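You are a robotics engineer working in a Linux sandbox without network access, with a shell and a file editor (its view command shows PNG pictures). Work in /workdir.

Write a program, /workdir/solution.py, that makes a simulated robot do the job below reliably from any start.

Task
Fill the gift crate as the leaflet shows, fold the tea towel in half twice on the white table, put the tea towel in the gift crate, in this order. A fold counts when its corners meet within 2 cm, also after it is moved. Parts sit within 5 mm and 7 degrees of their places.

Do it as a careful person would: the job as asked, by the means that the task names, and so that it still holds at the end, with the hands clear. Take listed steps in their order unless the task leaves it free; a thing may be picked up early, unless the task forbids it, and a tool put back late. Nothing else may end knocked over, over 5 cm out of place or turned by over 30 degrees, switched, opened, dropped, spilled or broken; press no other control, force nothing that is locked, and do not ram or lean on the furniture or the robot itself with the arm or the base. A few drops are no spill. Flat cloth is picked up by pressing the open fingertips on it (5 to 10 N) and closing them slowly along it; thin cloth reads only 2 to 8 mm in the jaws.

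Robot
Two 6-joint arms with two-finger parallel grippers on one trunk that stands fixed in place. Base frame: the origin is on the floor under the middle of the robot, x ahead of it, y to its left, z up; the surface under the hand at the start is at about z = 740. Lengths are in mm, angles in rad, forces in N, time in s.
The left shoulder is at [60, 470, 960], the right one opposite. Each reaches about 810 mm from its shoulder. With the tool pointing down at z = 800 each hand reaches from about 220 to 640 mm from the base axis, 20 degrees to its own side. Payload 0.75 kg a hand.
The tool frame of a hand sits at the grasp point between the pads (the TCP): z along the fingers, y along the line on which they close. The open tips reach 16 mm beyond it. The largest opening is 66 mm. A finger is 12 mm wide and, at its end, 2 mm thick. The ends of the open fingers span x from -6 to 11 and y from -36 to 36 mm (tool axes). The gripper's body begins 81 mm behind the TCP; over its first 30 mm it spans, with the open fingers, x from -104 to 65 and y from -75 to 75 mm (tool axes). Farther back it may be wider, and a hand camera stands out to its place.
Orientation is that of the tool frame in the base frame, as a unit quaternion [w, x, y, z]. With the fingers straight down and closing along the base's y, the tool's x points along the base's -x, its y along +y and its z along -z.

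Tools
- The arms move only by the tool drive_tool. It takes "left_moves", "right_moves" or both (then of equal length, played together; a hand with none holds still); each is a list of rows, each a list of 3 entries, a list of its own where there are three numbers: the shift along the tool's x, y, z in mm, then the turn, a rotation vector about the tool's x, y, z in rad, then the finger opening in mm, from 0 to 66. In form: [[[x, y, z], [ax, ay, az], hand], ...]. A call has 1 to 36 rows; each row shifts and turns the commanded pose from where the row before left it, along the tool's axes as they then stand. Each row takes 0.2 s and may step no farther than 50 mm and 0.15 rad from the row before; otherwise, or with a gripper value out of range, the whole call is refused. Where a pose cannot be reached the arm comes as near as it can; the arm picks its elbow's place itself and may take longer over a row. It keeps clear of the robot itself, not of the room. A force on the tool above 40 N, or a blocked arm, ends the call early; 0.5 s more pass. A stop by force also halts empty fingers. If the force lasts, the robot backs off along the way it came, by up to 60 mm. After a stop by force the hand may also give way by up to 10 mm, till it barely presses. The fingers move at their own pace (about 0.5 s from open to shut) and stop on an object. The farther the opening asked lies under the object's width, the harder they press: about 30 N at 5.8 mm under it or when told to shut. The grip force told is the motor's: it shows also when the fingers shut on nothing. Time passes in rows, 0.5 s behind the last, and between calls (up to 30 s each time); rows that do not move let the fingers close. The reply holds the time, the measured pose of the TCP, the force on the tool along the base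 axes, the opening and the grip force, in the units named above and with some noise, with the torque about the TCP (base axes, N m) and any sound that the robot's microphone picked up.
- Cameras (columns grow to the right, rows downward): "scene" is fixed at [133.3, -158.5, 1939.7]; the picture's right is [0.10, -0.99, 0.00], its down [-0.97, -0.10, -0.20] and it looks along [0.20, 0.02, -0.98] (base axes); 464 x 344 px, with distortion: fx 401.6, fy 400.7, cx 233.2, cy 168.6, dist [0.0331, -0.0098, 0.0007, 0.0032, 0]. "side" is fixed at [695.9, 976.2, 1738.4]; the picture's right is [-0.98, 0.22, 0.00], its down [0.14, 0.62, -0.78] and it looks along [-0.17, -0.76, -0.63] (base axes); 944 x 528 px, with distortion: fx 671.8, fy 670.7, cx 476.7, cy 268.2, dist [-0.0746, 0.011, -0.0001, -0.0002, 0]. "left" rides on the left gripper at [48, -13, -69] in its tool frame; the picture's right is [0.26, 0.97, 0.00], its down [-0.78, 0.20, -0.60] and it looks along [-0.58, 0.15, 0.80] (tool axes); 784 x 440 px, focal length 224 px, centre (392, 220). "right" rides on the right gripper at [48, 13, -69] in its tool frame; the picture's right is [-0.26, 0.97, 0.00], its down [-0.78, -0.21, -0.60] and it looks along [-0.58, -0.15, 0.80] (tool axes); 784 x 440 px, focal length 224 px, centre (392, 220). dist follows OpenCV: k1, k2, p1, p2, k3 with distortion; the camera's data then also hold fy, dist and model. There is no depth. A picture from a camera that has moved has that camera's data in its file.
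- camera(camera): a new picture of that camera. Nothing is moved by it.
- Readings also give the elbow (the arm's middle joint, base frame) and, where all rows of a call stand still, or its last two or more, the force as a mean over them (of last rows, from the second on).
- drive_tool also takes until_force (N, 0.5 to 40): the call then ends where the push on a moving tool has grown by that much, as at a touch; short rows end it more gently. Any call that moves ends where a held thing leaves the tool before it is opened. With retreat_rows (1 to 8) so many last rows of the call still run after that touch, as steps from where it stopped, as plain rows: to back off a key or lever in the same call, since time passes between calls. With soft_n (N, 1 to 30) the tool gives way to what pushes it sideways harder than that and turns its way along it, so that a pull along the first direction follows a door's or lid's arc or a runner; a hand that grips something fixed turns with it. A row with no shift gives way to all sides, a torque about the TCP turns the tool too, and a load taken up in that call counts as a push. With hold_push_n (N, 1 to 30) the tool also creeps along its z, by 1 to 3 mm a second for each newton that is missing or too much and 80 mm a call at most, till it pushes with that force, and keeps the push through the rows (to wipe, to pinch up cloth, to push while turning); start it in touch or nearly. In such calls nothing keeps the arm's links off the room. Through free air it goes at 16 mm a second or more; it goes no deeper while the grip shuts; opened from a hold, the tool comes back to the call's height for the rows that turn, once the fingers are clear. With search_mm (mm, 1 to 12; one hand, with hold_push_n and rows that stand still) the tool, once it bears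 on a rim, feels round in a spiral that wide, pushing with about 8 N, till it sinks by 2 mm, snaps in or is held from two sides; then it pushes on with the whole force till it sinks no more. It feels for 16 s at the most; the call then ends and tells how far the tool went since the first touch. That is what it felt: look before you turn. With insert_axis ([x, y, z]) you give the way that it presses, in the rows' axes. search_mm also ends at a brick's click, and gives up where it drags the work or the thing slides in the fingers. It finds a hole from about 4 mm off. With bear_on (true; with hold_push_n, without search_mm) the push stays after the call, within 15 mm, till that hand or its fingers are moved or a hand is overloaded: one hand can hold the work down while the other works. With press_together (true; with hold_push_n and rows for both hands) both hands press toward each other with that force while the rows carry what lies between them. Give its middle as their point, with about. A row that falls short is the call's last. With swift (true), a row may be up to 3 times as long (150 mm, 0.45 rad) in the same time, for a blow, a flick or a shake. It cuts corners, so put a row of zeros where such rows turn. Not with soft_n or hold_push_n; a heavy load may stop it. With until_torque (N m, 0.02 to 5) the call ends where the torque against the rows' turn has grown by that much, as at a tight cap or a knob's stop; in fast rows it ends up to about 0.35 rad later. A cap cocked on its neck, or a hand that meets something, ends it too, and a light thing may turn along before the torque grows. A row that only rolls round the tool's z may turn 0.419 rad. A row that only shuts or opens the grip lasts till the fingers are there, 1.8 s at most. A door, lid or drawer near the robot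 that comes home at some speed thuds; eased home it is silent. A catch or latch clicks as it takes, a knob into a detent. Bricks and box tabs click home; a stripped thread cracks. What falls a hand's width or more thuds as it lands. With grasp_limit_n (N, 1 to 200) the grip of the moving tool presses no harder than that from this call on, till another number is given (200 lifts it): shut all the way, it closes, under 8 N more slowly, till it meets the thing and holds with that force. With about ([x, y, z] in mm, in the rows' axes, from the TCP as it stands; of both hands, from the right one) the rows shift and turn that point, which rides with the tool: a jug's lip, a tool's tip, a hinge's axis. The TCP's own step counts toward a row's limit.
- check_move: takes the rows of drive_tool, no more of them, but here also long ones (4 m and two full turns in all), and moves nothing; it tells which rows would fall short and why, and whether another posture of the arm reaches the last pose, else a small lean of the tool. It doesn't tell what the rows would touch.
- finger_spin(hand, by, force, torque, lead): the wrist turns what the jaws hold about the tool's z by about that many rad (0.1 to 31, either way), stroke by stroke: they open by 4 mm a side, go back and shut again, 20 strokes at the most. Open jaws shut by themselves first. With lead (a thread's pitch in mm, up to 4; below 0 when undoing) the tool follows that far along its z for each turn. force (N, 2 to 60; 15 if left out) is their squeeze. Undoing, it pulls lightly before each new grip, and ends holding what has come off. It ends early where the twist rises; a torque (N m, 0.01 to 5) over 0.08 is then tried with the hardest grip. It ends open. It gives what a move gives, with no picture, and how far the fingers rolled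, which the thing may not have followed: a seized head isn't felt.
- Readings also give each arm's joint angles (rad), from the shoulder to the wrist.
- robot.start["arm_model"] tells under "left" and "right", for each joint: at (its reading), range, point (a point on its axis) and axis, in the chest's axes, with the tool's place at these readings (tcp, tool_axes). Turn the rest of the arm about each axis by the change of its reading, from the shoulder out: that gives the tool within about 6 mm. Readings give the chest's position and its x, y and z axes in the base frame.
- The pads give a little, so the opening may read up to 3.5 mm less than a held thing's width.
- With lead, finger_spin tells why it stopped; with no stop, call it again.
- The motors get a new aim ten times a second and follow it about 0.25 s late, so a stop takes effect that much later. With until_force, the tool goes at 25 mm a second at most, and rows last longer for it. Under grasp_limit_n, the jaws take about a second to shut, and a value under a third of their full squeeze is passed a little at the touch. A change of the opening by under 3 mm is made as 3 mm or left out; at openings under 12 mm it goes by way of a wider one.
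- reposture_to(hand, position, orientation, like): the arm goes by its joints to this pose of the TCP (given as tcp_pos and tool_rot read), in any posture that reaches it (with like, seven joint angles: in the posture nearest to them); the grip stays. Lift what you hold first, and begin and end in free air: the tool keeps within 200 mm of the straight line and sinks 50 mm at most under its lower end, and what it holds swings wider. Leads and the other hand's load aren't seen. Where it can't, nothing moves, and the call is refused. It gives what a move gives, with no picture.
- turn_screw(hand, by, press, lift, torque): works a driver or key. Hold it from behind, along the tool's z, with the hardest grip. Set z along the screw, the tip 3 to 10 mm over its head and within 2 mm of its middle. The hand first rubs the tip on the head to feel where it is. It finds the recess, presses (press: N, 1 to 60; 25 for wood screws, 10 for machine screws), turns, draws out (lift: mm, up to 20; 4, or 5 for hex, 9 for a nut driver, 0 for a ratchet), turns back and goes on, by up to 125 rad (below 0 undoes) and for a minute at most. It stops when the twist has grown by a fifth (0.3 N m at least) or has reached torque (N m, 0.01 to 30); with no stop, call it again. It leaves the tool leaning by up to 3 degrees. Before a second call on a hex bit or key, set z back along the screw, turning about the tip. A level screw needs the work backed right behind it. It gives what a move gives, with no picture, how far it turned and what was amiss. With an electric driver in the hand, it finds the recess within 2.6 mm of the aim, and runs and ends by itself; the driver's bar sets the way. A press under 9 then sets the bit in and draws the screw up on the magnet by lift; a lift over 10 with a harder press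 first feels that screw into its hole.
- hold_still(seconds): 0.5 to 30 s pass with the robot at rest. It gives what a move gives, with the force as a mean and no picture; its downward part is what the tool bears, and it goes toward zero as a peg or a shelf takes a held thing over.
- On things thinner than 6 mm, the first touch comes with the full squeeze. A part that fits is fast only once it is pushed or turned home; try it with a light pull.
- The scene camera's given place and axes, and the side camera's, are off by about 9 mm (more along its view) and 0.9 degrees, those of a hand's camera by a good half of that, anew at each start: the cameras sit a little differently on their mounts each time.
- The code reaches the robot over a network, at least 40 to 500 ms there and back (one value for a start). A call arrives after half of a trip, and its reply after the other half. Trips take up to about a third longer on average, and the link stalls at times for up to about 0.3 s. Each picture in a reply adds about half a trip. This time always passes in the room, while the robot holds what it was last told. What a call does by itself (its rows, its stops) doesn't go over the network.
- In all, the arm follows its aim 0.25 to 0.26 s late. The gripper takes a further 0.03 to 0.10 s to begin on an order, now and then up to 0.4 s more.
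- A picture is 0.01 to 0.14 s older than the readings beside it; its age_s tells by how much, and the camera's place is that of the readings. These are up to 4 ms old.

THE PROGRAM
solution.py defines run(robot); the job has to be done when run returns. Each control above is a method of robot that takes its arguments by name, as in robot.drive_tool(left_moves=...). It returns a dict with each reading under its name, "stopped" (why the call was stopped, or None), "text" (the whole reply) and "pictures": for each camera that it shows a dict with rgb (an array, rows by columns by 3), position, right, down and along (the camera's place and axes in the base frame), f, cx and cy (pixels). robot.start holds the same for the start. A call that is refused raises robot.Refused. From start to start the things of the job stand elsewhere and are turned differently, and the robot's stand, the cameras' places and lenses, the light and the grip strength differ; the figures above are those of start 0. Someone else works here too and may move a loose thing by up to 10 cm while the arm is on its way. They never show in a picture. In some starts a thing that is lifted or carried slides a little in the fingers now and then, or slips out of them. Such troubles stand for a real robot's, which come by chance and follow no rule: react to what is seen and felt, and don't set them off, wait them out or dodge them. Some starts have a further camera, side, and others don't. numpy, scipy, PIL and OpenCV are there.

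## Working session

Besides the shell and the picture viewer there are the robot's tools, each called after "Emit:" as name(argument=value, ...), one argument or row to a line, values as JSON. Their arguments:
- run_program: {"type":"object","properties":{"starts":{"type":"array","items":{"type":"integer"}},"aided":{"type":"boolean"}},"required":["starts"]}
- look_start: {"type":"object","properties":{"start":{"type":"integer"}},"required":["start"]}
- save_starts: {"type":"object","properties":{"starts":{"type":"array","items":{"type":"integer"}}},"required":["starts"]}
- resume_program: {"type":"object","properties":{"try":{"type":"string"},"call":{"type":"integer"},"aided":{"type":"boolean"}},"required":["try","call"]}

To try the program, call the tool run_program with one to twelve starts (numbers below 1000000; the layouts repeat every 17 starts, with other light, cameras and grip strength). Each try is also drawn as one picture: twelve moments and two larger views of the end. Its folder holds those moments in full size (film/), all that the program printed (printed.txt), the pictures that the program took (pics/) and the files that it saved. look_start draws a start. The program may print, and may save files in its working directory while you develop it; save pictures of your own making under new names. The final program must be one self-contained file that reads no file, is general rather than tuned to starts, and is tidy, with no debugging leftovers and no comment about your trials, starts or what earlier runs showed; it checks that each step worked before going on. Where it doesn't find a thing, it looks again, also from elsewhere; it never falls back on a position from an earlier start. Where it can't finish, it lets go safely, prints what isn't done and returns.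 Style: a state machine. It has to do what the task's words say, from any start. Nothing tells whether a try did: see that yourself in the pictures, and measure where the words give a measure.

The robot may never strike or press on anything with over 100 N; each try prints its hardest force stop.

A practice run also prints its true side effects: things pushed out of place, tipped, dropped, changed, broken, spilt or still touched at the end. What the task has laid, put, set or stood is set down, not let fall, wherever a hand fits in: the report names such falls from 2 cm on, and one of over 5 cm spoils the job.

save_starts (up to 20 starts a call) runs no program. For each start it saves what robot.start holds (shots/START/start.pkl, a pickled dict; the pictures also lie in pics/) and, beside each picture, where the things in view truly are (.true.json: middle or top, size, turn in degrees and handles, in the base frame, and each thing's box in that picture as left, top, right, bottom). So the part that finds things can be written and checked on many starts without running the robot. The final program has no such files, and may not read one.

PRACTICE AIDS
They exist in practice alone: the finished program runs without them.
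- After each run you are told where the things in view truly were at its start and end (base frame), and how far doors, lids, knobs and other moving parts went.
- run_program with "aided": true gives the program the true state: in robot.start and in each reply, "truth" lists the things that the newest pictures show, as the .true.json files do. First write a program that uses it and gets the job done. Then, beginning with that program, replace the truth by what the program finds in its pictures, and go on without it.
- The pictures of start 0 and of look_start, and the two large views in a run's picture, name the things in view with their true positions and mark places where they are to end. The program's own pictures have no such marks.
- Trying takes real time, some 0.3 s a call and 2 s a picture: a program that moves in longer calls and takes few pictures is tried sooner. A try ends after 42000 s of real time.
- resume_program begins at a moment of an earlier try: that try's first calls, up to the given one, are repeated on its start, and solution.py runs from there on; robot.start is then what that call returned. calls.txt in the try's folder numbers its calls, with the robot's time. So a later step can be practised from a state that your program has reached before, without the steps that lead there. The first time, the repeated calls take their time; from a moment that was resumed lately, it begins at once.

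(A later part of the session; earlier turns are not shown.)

```bash
cd /workdir; grep -n "def fold" -A48 tmp/src_050/i_towel.py; cat dd.sh; ./dd.sh 050 'F2 |FOLDED|ironed|patted' | cut -c1-200 | head -150
```

```text
592:    def fold(self, size, let_go):
593-        """Bring the held corners onto those that lie, and check the size of what is left."""
594-        bench = self.bench
595-        self.hover(self.aim(self.meeting(self.corners, 18)))
596-        seen = [self.corner_in(bench.look(arm), corner, 22) for arm, corner in zip(bench.arms, self.corners)]
597-        self.corners = squared(*(close if clear else rough for (close, clear), rough in zip(seen, self.corners)))
598-        let_go(self.meeting(self.corners))
599-        bench.park()
600-        sides = sorted(cv2.minAreaRect(self.patch(bench.look())[:, :2].astype(np.float32))[1])
601-        dbg('FOLDED', np.round(sides), *own(), stack()); portrait(self, size[0] < 200)  # DEV
602-        if abs(np.subtract(sides, size) - 5).max() > 28:
603-            raise Trouble("the fold is not even")
604-
605-    def over(self, short, height):
606-        """Where the hands are on their way to the corners that lie."""
607-        return [pinch.point + height * UP for pinch in self.meeting(self.corners, short).values()]
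608-
609-    def first_fold(self):
610-        behind = (tips(self.left) - self.over(0, 0)[0])[0]
611-        self.draw(self.over(min(behind, 165), 125), self.over(60, 55), step=18)
612-        self.fold((TOWEL_LENGTH / 2, TOWEL_WIDTH), self.set_down)
613-        return State.TURN_TOWEL
614-
615-    def placed(self, depth):
616-        """The pose of the towel's middle, with x pointing from its corners to the last fold."""
617-        left, right = self.corners
618-        ahead = unit(left.inward + right.inward)
619-        return level((left.tip + right.tip + depth * ahead) / 2, heading(ahead))
620-
621-    def find_edge(self, middle, width, facing):
622-        return squared(*(self.find_corner(arm, corner, 70) for arm, corner in zip(self.bench.arms, edge(middle, width, facing))))
623-
624-    def turn_towel(self):
625-        """Give the folded towel a quarter turn on the table, and take it by its near end."""
626-        begin = self.placed(TOWEL_LENGTH / 2)
627-        pivot, middle = self.site + 130 * EX, vec(max(self.site[0] - 5, 278) + TOWEL_WIDTH / 2, *self.site[1:])
628-        self.shove([begin, level(pivot, -0.4), level(pivot, -1.1), level(middle, -math.pi / 2)], [vec(-70, 90, 4), vec(70, -90, 4)])
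629-        self.corners = self.find_edge(middle - TOWEL_WIDTH / 2 * EX, TOWEL_LENGTH / 2, 1)
630-        self.take_corners(self.corners, DOUBLE_PINCHES)
631-        return State.SECOND_FOLD
632-
633-    def far_corners(self):
634-        view = self.bench.look()
635-        middle = vec(np.percentile(self.patch(view)[:, 0], 99), (tips(self.left) + tips(self.right))[1] / 2, TABLE)
636-        return squared(*(self.corner_in(view, corner, 50)[0] for corner in edge(middle, TOWEL_LENGTH / 2, -1)))
637-
638-    def second_fold(self):
639-        """Draw the towel nearer, which shows how much of it the fingers have taken in, and fold it away from the robot."""
640-        self.draw(self.over(-30, 30), step=12, steady=0.4)
#!/bin/bash
# dd.sh RUN [pattern]: debug lines without corner arrays
for r in runs/$1*; do sed -E 's/\[ *-?[0-9]+\. +-?[0-9]+\. +-?[0-9]+\. *\] ?//g; s/np\.[a-z0-9]+//g; s/, /,/g; s/ +/ /g' $r/dbg.txt | grep -v " off \| route " | grep -E "${2:-.}" | sed "s/^/${r##*start} /" | cut -c1-${W:-230}; done
136 [412 666s] patted 0.0 0.0 left (-5,-10,2) right (3,6,2)
136 [414 670s] FOLDED [210. 301.] left (-5,-10,2) right (3,6,2)
136 [436 714s] F2 low [251,256] left (-11,4,2) right (-5,-7,9)
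136 [438 716s] F2 bite 45.93
136 [438 716s] F2 bite 40.86
136 [446 726s] F2 set [ 0.4 -1.3 1.9 -0.4 -0.2 0.1] [ 0.9 -0.2 0.6 0.3 0. -0. ] L2 (-4,2,1) L3 (-65,-5,18) L4 (-62,0,8) max 67
136 [451 734s] F2 pinned [ 2.3 0.8 11.2] 3.08 (-83,34) (104,55) L2 (-5,3,1) L3 (-65,-4,18) L4 (-64,0,7) max 67
136 [453 739s] F2 drawn L2 (-3,3,1) L3 (-15,1,13) L4 (-22,5,13) max 26
136 [459 750s] F2 brushed L2 (-2,3,1) L3 (-16,9,9) L4 (-22,13,13) max 28
136 [463 755s] F2 unpinned L2 (-3,2,1) L3 (-18,6,9) L4 (-24,9,13) max 28
136 [466 762s] patted 0.0 0.0 L2 (-3,2,1) L3 (-18,6,9) L4 (-23,9,13) max 27
136 [468 766s] FOLDED [154. 208.] L2 (-3,2,1) L3 (-18,6,9) L4 (-23,9,13) max 27
136 [477 781s] == TAKE_FOLDED
136 [645 1086s] patted 0.0 0.0 left (7,-13,12) right (0,16,3)
136 [647 1090s] FOLDED [206. 301.] left (7,-13,12) right (0,16,3)
136 [670 1136s] F2 low [253,257] left (-10,-11,8) right (4,5,14)
136 [672 1139s] F2 bite 46.61
136 [672 1139s] F2 bite 37.52
136 [680 1148s] F2 set [-1.2 0.1 -0.3 -0.3 -0. 0.2] [-0.1 1.9 2.6 0.1 -0.4 0.3] L2 (-11,-13,14) L3 (-51,-6,29) L4 (-58,-14,16) max 61
136 [685 1156s] F2 pinned [ 0.2 -0.4 6.3] 3.21 (-79,34) (96,55) L2 (-11,-13,12) L3 (-49,-5,27) L4 (-58,-14,15) max 61
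136 [687 1162s] F2 drawn L2 (-10,-11,4) L3 (-15,-2,5) L4 (-13,1,16) max 20
136 [693 1173s] F2 brushed L2 (-11,-10,10) L3 (-17,-2,13) L4 (-15,-2,20) max 25
136 [697 1178s] F2 unpinned L2 (-9,-10,8) L3 (-16,-1,10) L4 (-15,0,16) max 21
136 [700 1186s] patted 0.0 0.0 L2 (-9,-9,6) L3 (-15,-1,7) L4 (-13,2,15) max 19
136 [702 1190s] FOLDED [150. 207.] L2 (-9,-9,6) L3 (-15,-1,7) L4 (-13,2,15) max 19
136 [711 1204s] == TAKE_FOLDED
137 [513 694s] patted 0.0 0.0 left (22,-5,-10) right (7,7,2)
137 [515 698s] FOLDED [213. 302.] left (22,-5,-10) right (7,7,2)
137 [537 740s] F2 low [258,254] left (-3,-21,-10) right (13,5,13)
137 [539 742s] F2 bite 45.27
137 [539 742s] F2 bite 37.14
137 [547 750s] F2 set [-1. -2.4 -0.2 -0. -0.4 -0.9] [-0.1 7.7 4.7 0.9 -0.5 0.4] L2 (2,-27,-10) L3 (-47,-28,9) L4 (-58,-31,-5) max 65
137 [552 758s] F2 pinned [-0.1 -1.1 9.3] 2.63 (-82,34) (97,55) L2 (3,-26,-9) L3 (-44,-25,8) L4 (-55,-30,-7) max 63
137 [554 763s] F2 drawn L2 (17,-30,-10) L3 (17,-17,4) L4 (-13,-7,22) max 49
137 [560 773s] F2 brushed L2 (8,-26,-12) L3 (8,-17,1) L4 (-4,-26,14) max 29
137 [564 778s] F2 unpinned L2 (9,-29,-10) L3 (10,-19,3) L4 (-6,-22,18) max 32
137 [567 784s] patted 0.0 0.0 L2 (9,-30,-10) L3 (10,-19,3) L4 (-10,-20,20) max 36
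137 [569 789s] FOLDED [161. 208.] L2 (9,-30,-10) L3 (10,-19,3) L4 (-10,-20,20) max 36
137 [578 802s] == TAKE_FOLDED
137 [976 1496s] patted 0.0 0.0 left (-4,-22,6) right (11,7,2)
137 [978 1500s] FOLDED [207. 300.] left (-4,-22,6) right (11,7,2)
137 [1001 1549s] F2 low [257,253] left (-20,0,3) right (25,-9,44)
137 [1003 1551s] F2 bite 30.34
137 [1003 1551s] F2 bite 39.01
137 [1011 1560s] F2 set [ 1.3 0. -1.1 -0.2 -0.1 -0.2] [ 2.2 1.4 -0.2 -0. -0.4 -0.1] left (-20,0,4) right (105,125,14)
137 [1016 1568s] F2 pinned [2.2 1.6 5. ] 2.55 (-82,34) (98,55) left (-20,0,5) right (118,124,15)
137 [1018 1572s] F2 drawn left (-20,-1,3) right (144,129,5)
137 [1024 1582s] F2 brushed left (-16,6,5) right (220,102,7)
137 [1028 1587s] F2 unpinned left (-15,6,5) right (218,96,7)
137 [1031 1594s] patted 0.0 0.0 left (-15,6,5) right (221,91,7)
137 [1033 1598s] FOLDED [201. 206.] left (-15,6,5) right (221,91,7)
138 [421 558s] patted 0.0 0.0 left (-1,-10,1) right (2,5,4)
138 [423 561s] FOLDED [212. 303.] left (-1,-10,1) right (2,5,4)
138 [444 601s] F2 low [254,259] left (-9,-2,1) right (-5,-3,13)
138 [446 604s] F2 bite 40.3
138 [446 604s] F2 bite 34.95
138 [454 612s] F2 set [-1.2 0.5 -0.9 -0.1 0.2 0.1] [ 1.2 0.9 -0.6 0.2 -0.3 -0.5] L2 (0,-2,2) L3 (-53,-15,13) L4 (-50,-11,5) max 56
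138 [459 619s] F2 pinned [ 0. 0.4 10.4] 2.36 (-80,34) (106,55) L2 (0,-2,2) L3 (-54,-15,12) L4 (-50,-11,5) max 57
138 [461 624s] F2 drawn L2 (1,-3,1) L3 (8,-13,7) L4 (4,-13,8) max 16
138 [467 634s] F2 brushed L2 (2,-6,2) L3 (0,-15,6) L4 (-7,-15,6) max 17
138 [471 639s] F2 unpinned L2 (3,-4,2) L3 (2,-14,8) L4 (-5,-16,8) max 18
138 [474 645s] patted 0.0 0.0 L2 (3,-4,2) L3 (2,-14,7) L4 (-4,-15,8) max 17
138 [476 649s] FOLDED [149. 210.] L2 (3,-4,2) L3 (2,-14,7) L4 (-4,-15,8) max 17
138 [485 662s] == TAKE_FOLDED
138 [706 1012s] patted 0.0 0.0 left (2,-2,4) right (4,1,6)
138 [708 1015s] FOLDED [214. 303.] left (2,-2,4) right (4,1,6)
138 [731 1062s] F2 low [253,258] left (-8,0,1) right (6,8,18)
138 [733 1064s] F2 bite 44.51
138 [733 1064s] F2 bite 37.44
138 [741 1073s] F2 set L2 (-6,-1,5) L3 (-42,-5,25) L4 (-48,-13,7) max 50
138 [743 1076s] F2 opened L2 (-6,0,1) L3 (-1,-6,8) L4 (-7,0,12) max 13
138 [747 1085s] patted 0.0 0.0 L2 (-5,1,1) L3 (0,-5,6) L4 (-7,1,12) max 13
138 [750 1092s] patted 0.0 0.0 L2 (-6,1,0) L3 (-1,-3,5) L4 (-7,3,11) max 13
138 [752 1096s] FOLDED [153. 221.] L2 (-6,1,0) L3 (-1,-3,5) L4 (-7,3,11) max 13
138 [761 1108s] == TAKE_FOLDED
139 [437 563s] patted 0.0 0.0 left (-1,-14,2) right (12,15,2)
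139 [439 566s] FOLDED [214. 308.] left (-1,-14,2) right (12,15,2)
139 [462 606s] F2 low [258,266] left (-15,1,2) right (4,-3,1)
139 [464 609s] F2 bite 37.58
139 [464 609s] F2 bite 37.45
139 [472 616s] F2 set L2 (-12,3,0) L3 (-32,-22,20) L4 (-36,-17,17) max 43
139 [474 619s] F2 opened L2 (-12,3,-1) L3 (-7,-14,0) L4 (-14,1,6) max 17
139 [478 628s] patted 0.0 0.0 L2 (-10,2,1) L3 (-5,-13,0) L4 (7,-5,0) max 18
139 [481 634s] patted 0.0 0.0 L2 (-11,2,1) L3 (-6,-13,1) L4 (6,-1,3) max 17
139 [483 638s] FOLDED [145. 212.] L2 (-11,2,1) L3 (-6,-13,1) L4 (6,-1,3) max 17
139 [492 650s] == TAKE_FOLDED
140 [459 690s] patted 0.0 0.0 left (-2,-4,0) right (1,0,2)
140 [461 694s] FOLDED [213. 303.] left (-2,-4,0) right (1,0,2)
140 [484 740s] F2 low [255,266] left (-4,2,0) right (1,3,-1)
140 [486 743s] F2 bite 43.09
140 [486 743s] F2 bite 29.15
140 [494 753s] F2 set [ 1.6 -0.2 2.3 -0.2 -0.1 0.3] [ 6.2 -1.2 2.3 0.4 -0.3 -1. ] L2 (-3,1,3) L3 (-35,-25,20) L4 (-37,-28,21) max 50
140 [499 761s] F2 pinned [1.5 2.2 4.8] 2.36 (-79,34) (105,55) L2 (-3,1,2) L3 (-35,-25,20) L4 (-36,-29,21) max 50
140 [501 765s] F2 drawn L2 (-2,1,1) L3 (7,-16,13) L4 (-9,-11,5) max 22
140 [507 776s] F2 brushed L2 (0,1,2) L3 (-8,-9,18) L4 (-12,-9,6) max 21
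140 [511 782s] F2 unpinned L2 (0,1,2) L3 (-7,-9,18) L4 (-12,-10,6) max 21
140 [514 789s] patted 0.0 0.0 L2 (0,1,2) L3 (-7,-10,18) L4 (-12,-9,5) max 21
140 [516 792s] FOLDED [147. 204.] L2 (0,1,2) L3 (-7,-10,18) L4 (-12,-9,5) max 21
140 [525 807s] == TAKE_FOLDED
140 [739 1174s] patted 0.0 0.0 left (-3,-12,-3) right (-1,7,1)
140 [741 1178s] FOLDED [207. 297.] left (-3,-12,-3) right (-1,7,1)
140 [763 1222s] F2 low [249,245] left (-13,2,-4) right (7,-23,39)
140 [765 1224s] F2 bite 49.02
140 [765 1224s] F2 bite 53.23
140 [773 1234s] F2 set [ 1.1 -1.8 3.4 -0.6 -0.2 0. ] [ 1.1 1.7 1.2 0.3 -0.1 -0. ] L2 (-3,0,1) L3 (-51,-37,46) L4 (-58,-14,8) max 78
140 [778 1242s] F2 pinned [ 0. -1.1 6.5] 2.7 (-80,34) (97,55) L2 (-3,0,1) L3 (-50,-37,46) L4 (-58,-14,8) max 77
140 [780 1247s] F2 drawn L2 (-1,0,1) L3 (4,-8,9) L4 (-28,-6,17) max 33
140 [786 1258s] F2 brushed L2 (-1,0,1) L3 (-2,-7,8) L4 (-35,-3,19) max 39
140 [790 1263s] F2 unpinned L2 (-1,0,1) L3 (-2,-6,8) L4 (-37,0,17) max 40
140 [793 1270s] patted 0.0 0.0 L2 (-1,0,1) L3 (-2,-6,8) L4 (-35,-1,17) max 38
140 [795 1274s] FOLDED [164. 208.] L2 (-1,0,1) L3 (-2,-6,8) L4 (-35,-1,17) max 38
140 [804 1289s] == TAKE_FOLDED
141 [479 635s] patted 0.0 0.0 left (-8,-17,-3) right (1,1,2)
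141 [481 638s] FOLDED [214. 303.] left (-8,-17,-3) right (1,1,2)
141 [503 680s] F2 low [268,262] left (-16,7,-2) right (-4,0,7)
141 [505 682s] F2 bite 28.52
141 [505 682s] F2 bite 31.63
141 [513 690s] F2 set [-2.4 1.7 -0.3 -0.3 -0.4 0.2] [ 0.4 -0. 2.2 0. -0.2 -0.2] left (-15,8,1) right (124,103,16)
141 [518 698s] F2 pinned [1.2 1. 3.5] 2.66 (-85,34) (106,55) left (-15,7,1) right (103,98,-24)
141 [520 702s] F2 drawn left (-12,6,1) right (153,86,-34)
141 [526 712s] F2 brushed left (-13,16,0) right (175,17,-32)
141 [530 716s] F2 unpinned left (-14,15,0) right (191,34,-22)
141 [533 723s] patted 0.0 0.0 left (-14,15,0) right (192,35,-22)
141 [535 726s] FOLDED [166. 208.] left (-14,15,0) right (192,35,-22)
141 [544 739s] == TAKE_FOLDED
141 [654 929s] patted 0.0 0.0 left (6,-9,2) right (6,14,6)
141 [656 932s] FOLDED [207. 302.] left (6,-9,2) right (6,14,6)
141 [678 973s] F2 low [248,255] left (-7,-10,2) right (7,3,19)
141 [680 975s] F2 bite 46.58
141 [680 975s] F2 bite 36.77
141 [688 984s] F2 set [-0.9 -0.2 0.6 -0.4 -0.7 -0.3] [-0.7 0.3 1.3 -0. -0. 0. ] L2 (-7,-10,3) L3 (-44,-16,31) L4 (-51,-21,13) max 56
141 [693 991s] F2 pinned [1. 1.1 3.7] 3.29 (-78,34) (106,55) L2 (-7,-10,2) L3 (-44,-15,30) L4 (-51,-19,11) max 55
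141 [695 996s] F2 drawn L2 (-7,-10,4) L3 (0,-20,9) L4 (-9,-7,16) max 21
141 [701 1006s] F2 brushed L2 (-10,-13,3) L3 (-1,-28,11) L4 (-25,-15,27) max 39
141 [705 1010s] F2 unpinned L2 (-10,-14,3) L3 (1,-29,9) L4 (-26,-12,24) max 37
141 [708 1017s] patted 0.0 0.0 L2 (-10,-12,3) L3 (0,-29,11) L4 (-27,-8,21) max 35
141 [710 1020s] FOLDED [149. 204.] L2 (-10,-12,3) L3 (0,-29,11) L4 (-27,-8,21) max 35
141 [719 1032s] == TAKE_FOLDED
142 [432 739s] patted 0.0 0.0 left (-1,-9,0) right (45,9,-3)
142 [434 743s] FOLDED [213. 305.] left (-1,-9,0) right (45,9,-3)
142 [456 792s] F2 low [268,268] left (-8,1,1) right (26,-41,27)
142 [458 795s] F2 bite 26.08
142 [458 795s] F2 bite 26.43
142 [466 806s] F2 set [-0.7 -0.4 -1.1 0.2 0.4 -0.1] [ 0.4 4. 1.6 0.3 0.1 -0. ] left (-7,0,0) right (99,91,-12)
142 [471 816s] F2 pinned [-0.2 -0.1 13. ] 2.68 (-83,34) (95,55) left (-6,1,1) right (107,91,0)
142 [473 820s] F2 drawn left (-5,0,1) right (141,90,9)
142 [478 831s] F2 brushed left (3,-2,0) right (149,73,12)
142 [482 836s] F2 unpinned left (4,-2,1) right (141,91,6)
142 [485 844s] patted 0.0 0.0 left (1,0,2) right (139,93,6)
142 [487 848s] FOLDED [162. 203.] left (1,0,2) right (139,93,6)
```

```bash
cd /workdir; sed -n 60,140p exp/x1.py; W=260 ./dd.sh 056 | tail -40
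```

```text
        if right in self.yaws:
            return
    raise Trouble("the fingers do not catch it")


def turn_towel(self):
    pivot, middle = self.site + 130 * EX, vec(max(self.site[0] - 5, 278) + TOWEL_WIDTH / 2, *self.site[1:])
    places = [self.placed(TOWEL_LENGTH / 2), level(pivot, -0.4), level(pivot, -1.1)]
    for _ in range(3):
        self.shove([*places, level(middle, -1.5)], [vec(-70, 90, 4), vec(70, -90, 4)])
        self.corners = self.find_edge(middle - TOWEL_WIDTH / 2 * EX, TOWEL_LENGTH / 2, 1)
        places = [self.placed(TOWEL_WIDTH) @ level((0, 0, 0), -math.pi / 2)]
        if min(corner.tip[0] for corner in self.corners) > 255 and abs(heading(places[0][:3, 1])) < 0.25:
            break
    return State.SECOND_FOLD


def turn_over(self, *stops, step=12):
    """Each stop: how far short of the corners, how high, and how far the left hand has rolled."""
    left, right = self.bench.arms
    paths = [Path(left), Path(right)]
    for short, height, roll in stops:
        facing = np.sign(self.corners[0].inward[0])
        frame = level(self.corners[0].tip, heading(self.placed(0)[:3, 0] * facing))
        T = wedge(self, frame, ((CLAMP[0] + short) * facing, CLAMP[1], height), 0, roll)
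        point = self.over(short, height)[1]
        dbg('  stop', short, left.strain(T), left.joints_for(T).round(2), T[:3, 3].round(), round(clearance(hand(4), T, self.obstacles(), 30)))
        offers = {left: [(left.strain(T), T)], right: self.hold_poses(right, point, self.yaws[right], paths[1].end, 0.3)}
        glide(paths, self.choose(offers, [path.end for path in paths], 4), step)
    dbg('  over', left.strain(T), min(apply(left.pose_at(r[2]), PALM)[:, 2].min() for r in paths[0].rows) - TABLE, left.joints_for(T).round(2))
    self.play(*paths)
    return frame


def second_fold(self):
    bench, left, right = self.bench, self.left, self.right
    clamp_corners(self)
    frame = turn_over(self, (-15, 45, 0.25), (max(-42, 240 - self.corners[0].tip[0]), 112, 0.9))
    note(self, frame, 'RAISED'); side_view()
    self.corners = self.far_corners()
    dbg('F2 dist', [round(norm((c.tip - tips(a))[:2])) for a, c in zip(self.bench.arms, self.corners)])
    pinch = mirrored(self.pinches[right])
    bite = np.clip(252 - norm((self.corners[1].tip - tips(right))[:2]), 22, 55)
    self.pinches[right] = pinch._replace(point=pinch.point - (bite + pinch.point @ pinch.away) * pinch.away)
    frame = turn_over(self, (115, 108, 1.7), (52, 62, 2.5))
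    note(self, frame, 'OVER')
    frame = turn_over(self, (16, 28, 3.0))
    self.follow_corners()
    note(self, frame, 'HOVER', cams=[None])
    for _ in range(2):
        frame = turn_over(self, (0, 13, math.pi), step=7)
        bench.settle(left, right, tries=1)
        slid = self.follow_corners()
        note(self, frame, 'SET', slid, cams=[None])
        if norm(slid) < 4:
            break
    ahead, self.yaws = frame[:3, 0], {}
    self.play(Path(right).by(-4 * UP).open(30).by(10 * ahead, 7).by(18 * ahead + 14 * UP, 9).by(55 * UP, 20))
    note(self, frame, 'RIGHT OFF', cams=[left])
    out = frame[:3, 1]
    self.play(Path(left).open(14).line(shifted(left.goal, 2 * UP), rows=2).by(36 * out, 6).by(40 * out + 50 * UP, 20))
    note(self, frame, 'LEFT OFF')
    corner = self.corners[1]
    self.pat({right: [corner.tip + along * ahead + 25 * corner.inward for along in range(-60, -10, 12)]})
    self.check_fold((TOWEL_WIDTH / 2, TOWEL_LENGTH / 2))
    return State.TAKE_FOLDED
Folder.turn_towel, Folder.second_fold = turn_towel, second_fold
178 [30 549s] FREED [2.1,37.8] [ 1.1 1.2 -2. ] [ 0.3 -1.7 -1.9] (292,6,2) (288,5,3) (23,-4,31) (13,-6,3) left (-4,-2,1) right (10,3,28)
178 [30 549s] aim ('right',array([324.,-76.,743.]),98,7)
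178 [34 557s] pressed (8.0,24.3,array([-6., 3.,-0.]),9) 
178 [36 559s] propped 0.3 [7.1]
178 [38 562s] propped -0.3 [6.7]
178 [41 571s] lifted [4.2] 
178 [41 571s] stop -15 1.54 [-0.86 0.64 2.3 -2.46 0.99 1.22] 30
178 [41 571s] stop -21.59 1.5 [-0.86 0.47 2.38 -2.45 1.04 0.52] 17
178 [41 571s] over 1.5 9.17 [-0.86 0.47 2.38 -2.45 1.04 0.52]
178 [44 575s] RAISED [2.1,4.2] [-1.1 1.6 -3.3] [-0.6 -3.5 -2.2] (230,11,2) (226,9,3) (0,-4,122) (-35,-91,1) left (-4,-2,1) right (23,91,121)
178 [46 575s] corner None True [488. 116.] -122 2 true 
178 [46 575s] corner None False [521. -57.] -175 3 true 
178 [46 575s] F2 dist [228,221]
178 [46 575s] stop 115 1.3 [-0.69 0.54 2.21 -2.28 1. -0.39] 30
178 [46 575s] stop 52 1.13 [-0.57 0.7 2. -2.1 0.93 -1.29] 15
178 [46 575s] over 1.13 21.77 [-0.57 0.7 2. -2.1 0.93 -1.29]
178 [49 581s] OVER [1.9,4.2] [-0. -0.2 -0.1] [ 2. -0.6 2. ] (1,6,1) (-3,5,3) (-73,-5,75) (-195,-107,1) left (-4,-2,2) right (100,123,74)
178 [49 581s] stop 16 1.04 [-0.55 0.74 1.83 -1.8 0.69 -2.08] 16
178 [49 581s] over 1.04 17.21 [-0.55 0.74 1.83 -1.8 0.69 -2.08]
178 [51 584s] corner left True [487. 122.] -123 1 true 
178 [52 584s] corner right True [530. -70.] 143 5 true 
178 [53 584s] HOVER [1.9,4.2] [-1.3 -1.8 1.5] [ 0.2 -0.4 1.3] (1,6,2) (-3,5,3) (-37,-8,43) (-176,-99,15) left (-4,-2,1) right (119,116,28)
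178 [53 584s] stop 0 1.19 [-0.55 0.75 1.76 -1.6 0.58 -2.42] 16
178 [53 584s] over 1.19 18.08 [-0.55 0.75 1.76 -1.6 0.58 -2.42]
178 [56 587s] corner left True [491. 120.] -125 1 true 
178 [57 587s] corner right True [528. -73.] 143 3 true 
178 [58 587s] SET [ 4.53 -2.54 0. ] [1.9,4.2] [-2.3 0. -1. ] [ 1.2 -1.1 -0.8] (4,-5,2) (2,-10,4) (-21,-6,26) (-146,-97,23) left (-1,-5,2) right (102,116,3)
178 [58 587s] stop 0 1.07 [-0.53 0.78 1.74 -1.62 0.64 -2.37] 16
178 [58 587s] over 1.07 15.06 [-0.53 0.78 1.74 -1.62 0.64 -2.37]
178 [61 589s] corner left True [493. 118.] -124 1 true 
178 [62 589s] corner right True [526. -76.] 141 4 true 
178 [63 589s] SET [ 1.4 -1.5 0. ] [1.9,4.2] [-2.4 0.3 0.1] [-0.3 -2.2 -1.2] (2,-3,2) (1,-9,5) (-21,-5,26) (-146,-98,23) left (0,-6,3) right (106,115,3)
178 [65 591s] RIGHT OFF [1.9,30.2] [-2. 0.3 0.2] [ 1.5 -2.7 -0.2] (2,-3,1) (1,-8,3) (-21,-6,27) (-146,-98,24) left (0,-5,2) right (106,114,3)
178 [68 594s] LEFT OFF [13.9,30.2] [-3.9 1.8 -0.4] [ 2.6 -3.6 1.6] (2,-3,2) (1,-8,3) (-14,7,10) (-146,-98,23) left (0,-5,1) right (110,128,-13)
178 [70 602s] patted 0.0 left (0,-5,1) right (109,130,-14)
178 [72 606s] FOLDED [152. 198.] left (0,-5,1) right (109,130,-14)
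178 [74 609s] portrait F2 left 270 [-0.58 -0.82 0. ]
178 [76 610s] portrait F2 left 230 [-0.58 -0.82 0. ]
178 [78 611s] portrait F2 left 165 [-0.58 -0.82 0. ]
178 [79 614s] == TAKE_FOLDED
```

```bash
cd /workdir; cat src/c_arm.py
```

```text
# --------------------------------------------------------------------------
# The arms: kinematics, shape, and the error between reading and true pose
# --------------------------------------------------------------------------

OPEN = 66.0
TIP = vec(3, 0, 16)  # middle of the fingertips in the tool frame
PADS = pose(TIP - 6 * UP)  # where the pads bear on a rigid thing
FLANGE = np.array([[0.0, 0, 1], [0, 1, 0], [-1, 0, 0]])

# One finger in the tool frame, y counted from its pad: straight edges and convex parts.
FINGER_EDGES = [((-2.1, 0.33, 14.7), (-23.6, 6.3, -44.7)), ((7.0, 0.1, 17.95), (-0.2, 0.0, 17.7)),
                ((14.9, 14.75, -12.0), (8.9, 2.35, 17.2)), ((8.0, 2.2, -21.9), (11.3, 4.2, -39.6)),
                ((11.5, 5.9, -50.95), (2.0, 6.2, -50.75))]
FINGER_PARTS = [
    [(8, 0, 18), (-1, 0, 18), (9, 2, 17), (-1, 2, 17), (15, 15, -12), (-12, 15, -12),
     (19, 4, -37), (20, 24, -37), (-26, 7, -50), (-26, 25, -50)],
    [(x, y, z) for x, z in ((20, -36), (28, -44), (30, -50), (19, -80), (-26, -50), (-26, -80)) for y in (5, 27)]]
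# The rest of the hand: rail, housing, camera and wrist.
PALM_PARTS = [box((-32, -75, -111), (24, 75, -81)),
              [(x, y, z) for x, z in ((-104, -97), (-114, -119), (-68, -138), (-32, -134), (-32, -108))
               for y in (-25, 25)],
              box((24, -22, -92), (65, 22, -68)), box((-38, -38, -220), (38, 38, -111))]
PALM = np.vstack(PALM_PARTS)

# Joint zeros, place and tilt of the arm's foot, and the camera's seat: how far each may be off.
ARM_SPREAD = np.r_[vec(0.8, 0.7, 0.7, 2.5, 1.8, 2.5) * DEG, 7, 7, 7, vec(0.15, 0.15) * DEG,
                   3.5, 3.5, 3.5, vec(0.35, 0.35, 0.35) * DEG]
# How far each joint trails its command, and what a stretched arm adds to that.
FRICTION = vec(2.4, 4.0, 6.6, 3.0, 4.0, 1.8) / 1000
STRETCH_FRICTION = vec(0, 9.7, 0, 0, 0, 0) / 1000
STRETCH_SAG = vec(0, 17, 11, 0, 0, 0) / 1000


class Arm:
    def __init__(self, side, start):
        model = start["arm_model"][side]
        self.side = side
        self.outward = 1 if side == "left" else -1
        self.signs = vec(-self.outward, 1, 1, -self.outward, 1, -self.outward)
        points = np.array(model["point"])
        self.shoulder = points[1] + start["chest position"]
        self.upper, self.fore = norm(points[3] - points[1]), norm(points[5] - points[3])
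        self.length = norm(model["tcp"] - points[5])
        self.limits = np.delete(np.array(model["range"]), 2, 0)
        at = np.delete(model["at"], 2) * self.signs
        elbow = points[3] - points[1]
        self.crook = math.atan2(elbow @ toward(at[0]), elbow[2]) - at[1]
        self.error = np.zeros(len(ARM_SPREAD))
        self.read(start)
        self.seat = inv(self.reading) @ camera_pose(start["pictures"][side])
        self.opening = min(self.width, OPEN)
        self.rest()

    def rest(self):
        """Take it that the arm is told to stay where it is."""
        self.command, self.aim = self.reading, self.solve(self.reading)
        self.trim, self.play = np.zeros(6), np.zeros(6)

    def read(self, reply):
        w, x, y, z = reply[self.side + "_tool_rot"]
        self.reading = pose(reply[self.side + "_tcp_pos"], Rotation.from_quat([x, y, z, w]).as_matrix())
        self.joints = np.delete(reply[self.side + "_joint angles"], 2) * self.signs
        self.force = np.array(reply[self.side + "_force"])
        self.width, self.grasp = reply[self.side + "_width"], reply[self.side + "_grasp_force"]

    def links(self, q):
        """Elbow, wrist and tool pose for joint angles."""
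        R = rot(q[0] * UP)
        elbow = self.shoulder + R @ rot((q[1] + self.crook) * EY)[:, 2] * self.upper
        R = R @ rot((q[1] + q[2] - math.pi / 2) * EY)
        wrist = elbow + R[:, 0] * self.fore
        R = R @ rot(q[3] * EX) @ rot(q[4] * EY)
        return elbow, wrist, pose(wrist + R[:, 0] * self.length, R @ rot(q[5] * EX) @ FLANGE)

    def solve(self, T):
        """Joint angles for a tool pose as it is read, or for the nearest one in reach."""
        w = T[:3, 3] - T[:3, 2] * self.length - self.shoulder
        d, rise = min(max(norm(w), 100), self.upper + self.fore - 1), math.asin(w[2] / norm(w))
        lift = rise + math.acos((self.upper ** 2 + d * d - self.fore ** 2) / (2 * self.upper * d))
        pitch = math.acos((self.fore ** 2 + d * d - self.upper ** 2) / (2 * self.fore * d)) - rise
        M = (rot(heading(w) * UP) @ rot(pitch * EY)).T @ T[:3, :3] @ FLANGE.T
        return vec(heading(w), math.pi / 2 - lift - self.crook, pitch + lift + self.crook,
                   math.atan2(M[1, 0], -M[2, 0]), math.acos(min(1, M[0, 0])), math.atan2(M[0, 1], M[0, 2]))

    def foot(self, error):
        return pose(self.shoulder) @ twist(np.r_[error[6:11], 0]) @ pose(-self.shoulder)

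    def deviation(self, q, error):
        """The motion that takes the pose read at these joint angles to the true one."""
        return self.foot(error) @ self.links(q + error[:6])[2] @ inv(self.links(q)[2])

    def joints_for(self, T):
        """The joint readings with which the tool is truly at T."""
        return self.solve(inv(self.foot(self.error)) @ T) - self.error[:6]

    def pose_at(self, q):
        return self.foot(self.error) @ self.links(q + self.error[:6])[2]

    def strain(self, T):
        """How awkward it is to hold the tool at T; infinite where it is out of easy reach."""
        spare = self.upper + self.fore - norm(T[:3, 3] - T[:3, 2] * self.length - self.shoulder - self.error[6:9])
        if not 8 < spare < 470:
            return math.inf
        q = self.joints_for(T)
        if q[4] < 0.22 or (q < self.limits[:, 0] + 0.04).any() or (q > self.limits[:, 1] - 0.04).any():
            return math.inf
        return 3 * ramp(spare, 90, 8) ** 2 + 2 * ramp(q[4], 0.7, 0.22) ** 2 + (q[3] / 2) ** 2 + (q[5] / 3) ** 4

    def between(self, A, B, step, eased=False):
        """Poses after A up to B, about `step` mm apart, with the joints turning evenly and no hump on the way."""
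        q0, q1 = self.joints_for(A), self.joints_for(B)

        def at(s):
            T = self.pose_at(q0 + (q1 - q0) * s)
            return shifted(T, (A[2, 3] + (B[2, 3] - A[2, 3]) * s - T[2, 3]) * UP)
        track = [at(s) for s in np.linspace(0, 1, 7)]
        effort = 6 * max(max(norm(g[:3]), 300 * norm(g[3:])) for g in map(gap, track, track[1:]))
        pace = np.ones(math.ceil(effort / step + 0.01))
        pace = np.r_[0.4, pace, 0.4] if eased else pace
        return [at(s) for s in pace.cumsum() / pace.sum()]

    @property
    def pose(self):
        return self.deviation(self.joints, self.error) @ self.reading

    @property
    def goal(self):
        """The true pose that the arm was last sent to."""
        return self.pose_at(self.aim)

    @property
    def camera(self):
        return nudged(self.seat, self.error[11:])

    def parts(self):
        """Convex parts of the whole arm as it stands."""
        elbow, wrist, _ = self.links(self.joints)
        cube, T = box((-36,) * 3, (36,) * 3), self.pose
        return ([apply(T, part) for part in fingers(FINGER_PARTS, self.width) + PALM_PARTS]
                + [np.vstack([elbow + cube, end + cube]) for end in (wrist, self.shoulder)])


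def fingers(shapes, width):
    """Shapes of one finger, placed for both fingers at an opening."""
    return [(np.array(shape) + EY * width / 2) * (1, side, 1) for side in (-1, 1) for shape in shapes]


@functools.lru_cache(None)
def hand(opening):
    return Solid(*fingers(FINGER_PARTS, opening), *PALM_PARTS)


class Path:
    """Rows for one arm, given as true poses. Each joint is led by as much as its friction holds it back."""

    def __init__(self, arm):
        self.arm, self.rows = arm, []
        self.end, self.opening = arm.goal, arm.opening
        self.trim, self.play, self.wanted = arm.trim, arm.play, arm.aim + arm.trim

    def add(self, T):
        arm = self.arm
        aim = arm.joints_for(T)
        self.play = np.clip(self.play + (aim + self.trim - self.wanted) / 0.0008, -1, 1)
        self.end, self.wanted = T, aim + self.trim
        stretch = norm((T[:3, 3] - 100 * T[:3, 2] - arm.shoulder)[:2]) / 500
        lead = self.play * (FRICTION + stretch * STRETCH_FRICTION) - stretch * STRETCH_SAG
        self.rows.append((arm.links(self.wanted + lead)[2], self.opening, aim, self.trim, self.play))
        return self

    def correct(self, gain=1.0, height=True):
        """Make up for what the arm stands off its goal; with height false, only sideways."""
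        arm = self.arm
        goal = arm.goal if height else pose(at_height(arm.goal[:3, 3], arm.pose[2, 3]), arm.goal[:3, :3])
        self.trim = np.clip(self.trim + gain * (arm.joints_for(goal) - arm.joints_for(arm.pose)), -0.05, 0.05)
        return self

    def open(self, opening):
        """Set the opening for the rows that follow."""
        self.opening = float(np.clip(opening, 0, OPEN))
        return self

    def wait(self, rows):
        for _ in range(rows):
            self.add(self.end)
        return self

    def line(self, T, step=40.0, rows=None):
        """Straight to T, at most `step` mm a row. A correction fades on the way."""
        first, way = self.end, gap(self.end, T)
        rows = rows or math.ceil(max(norm(way[:3]) / step, norm(way[3:]) / min(0.13, step / 150), 1))
        for i in range(rows):
            self.trim = self.trim * (1 - 0.8 * ramp(norm(way[:3]), 70, 130)) ** (1 / rows)
            self.add(nudged(first, way * (i + 1) / rows))
        return self

    def glide(self, T, point, rows):
        """To T with a point of the tool going straight, and the joints turning about evenly."""
        q0, q1, begin, end = *map(self.arm.joints_for, (self.end, T)), apply(self.end, point), apply(T, point)
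        for s in np.arange(1, rows + 1) / rows:
            turned = self.arm.pose_at(q0 + (q1 - q0) * s)
            self.trim = self.trim * (1 - 0.8 * ramp(norm(end - begin), 70, 130)) ** (1 / rows)
            self.add(shifted(turned, begin + (end - begin) * s - apply(turned, point)))
        return self

    def by(self, d, step=40.0):
        return self.line(shifted(self.end, d), step)

    def swing(self, T, step=100.0):
        """To T with all joints turning evenly."""
        track, trim = self.arm.between(self.end, T, step, eased=True), self.trim
        for i, place in enumerate(track, 1):
            self.trim = trim * (1 - i / len(track))
            self.add(place)
        return self
```

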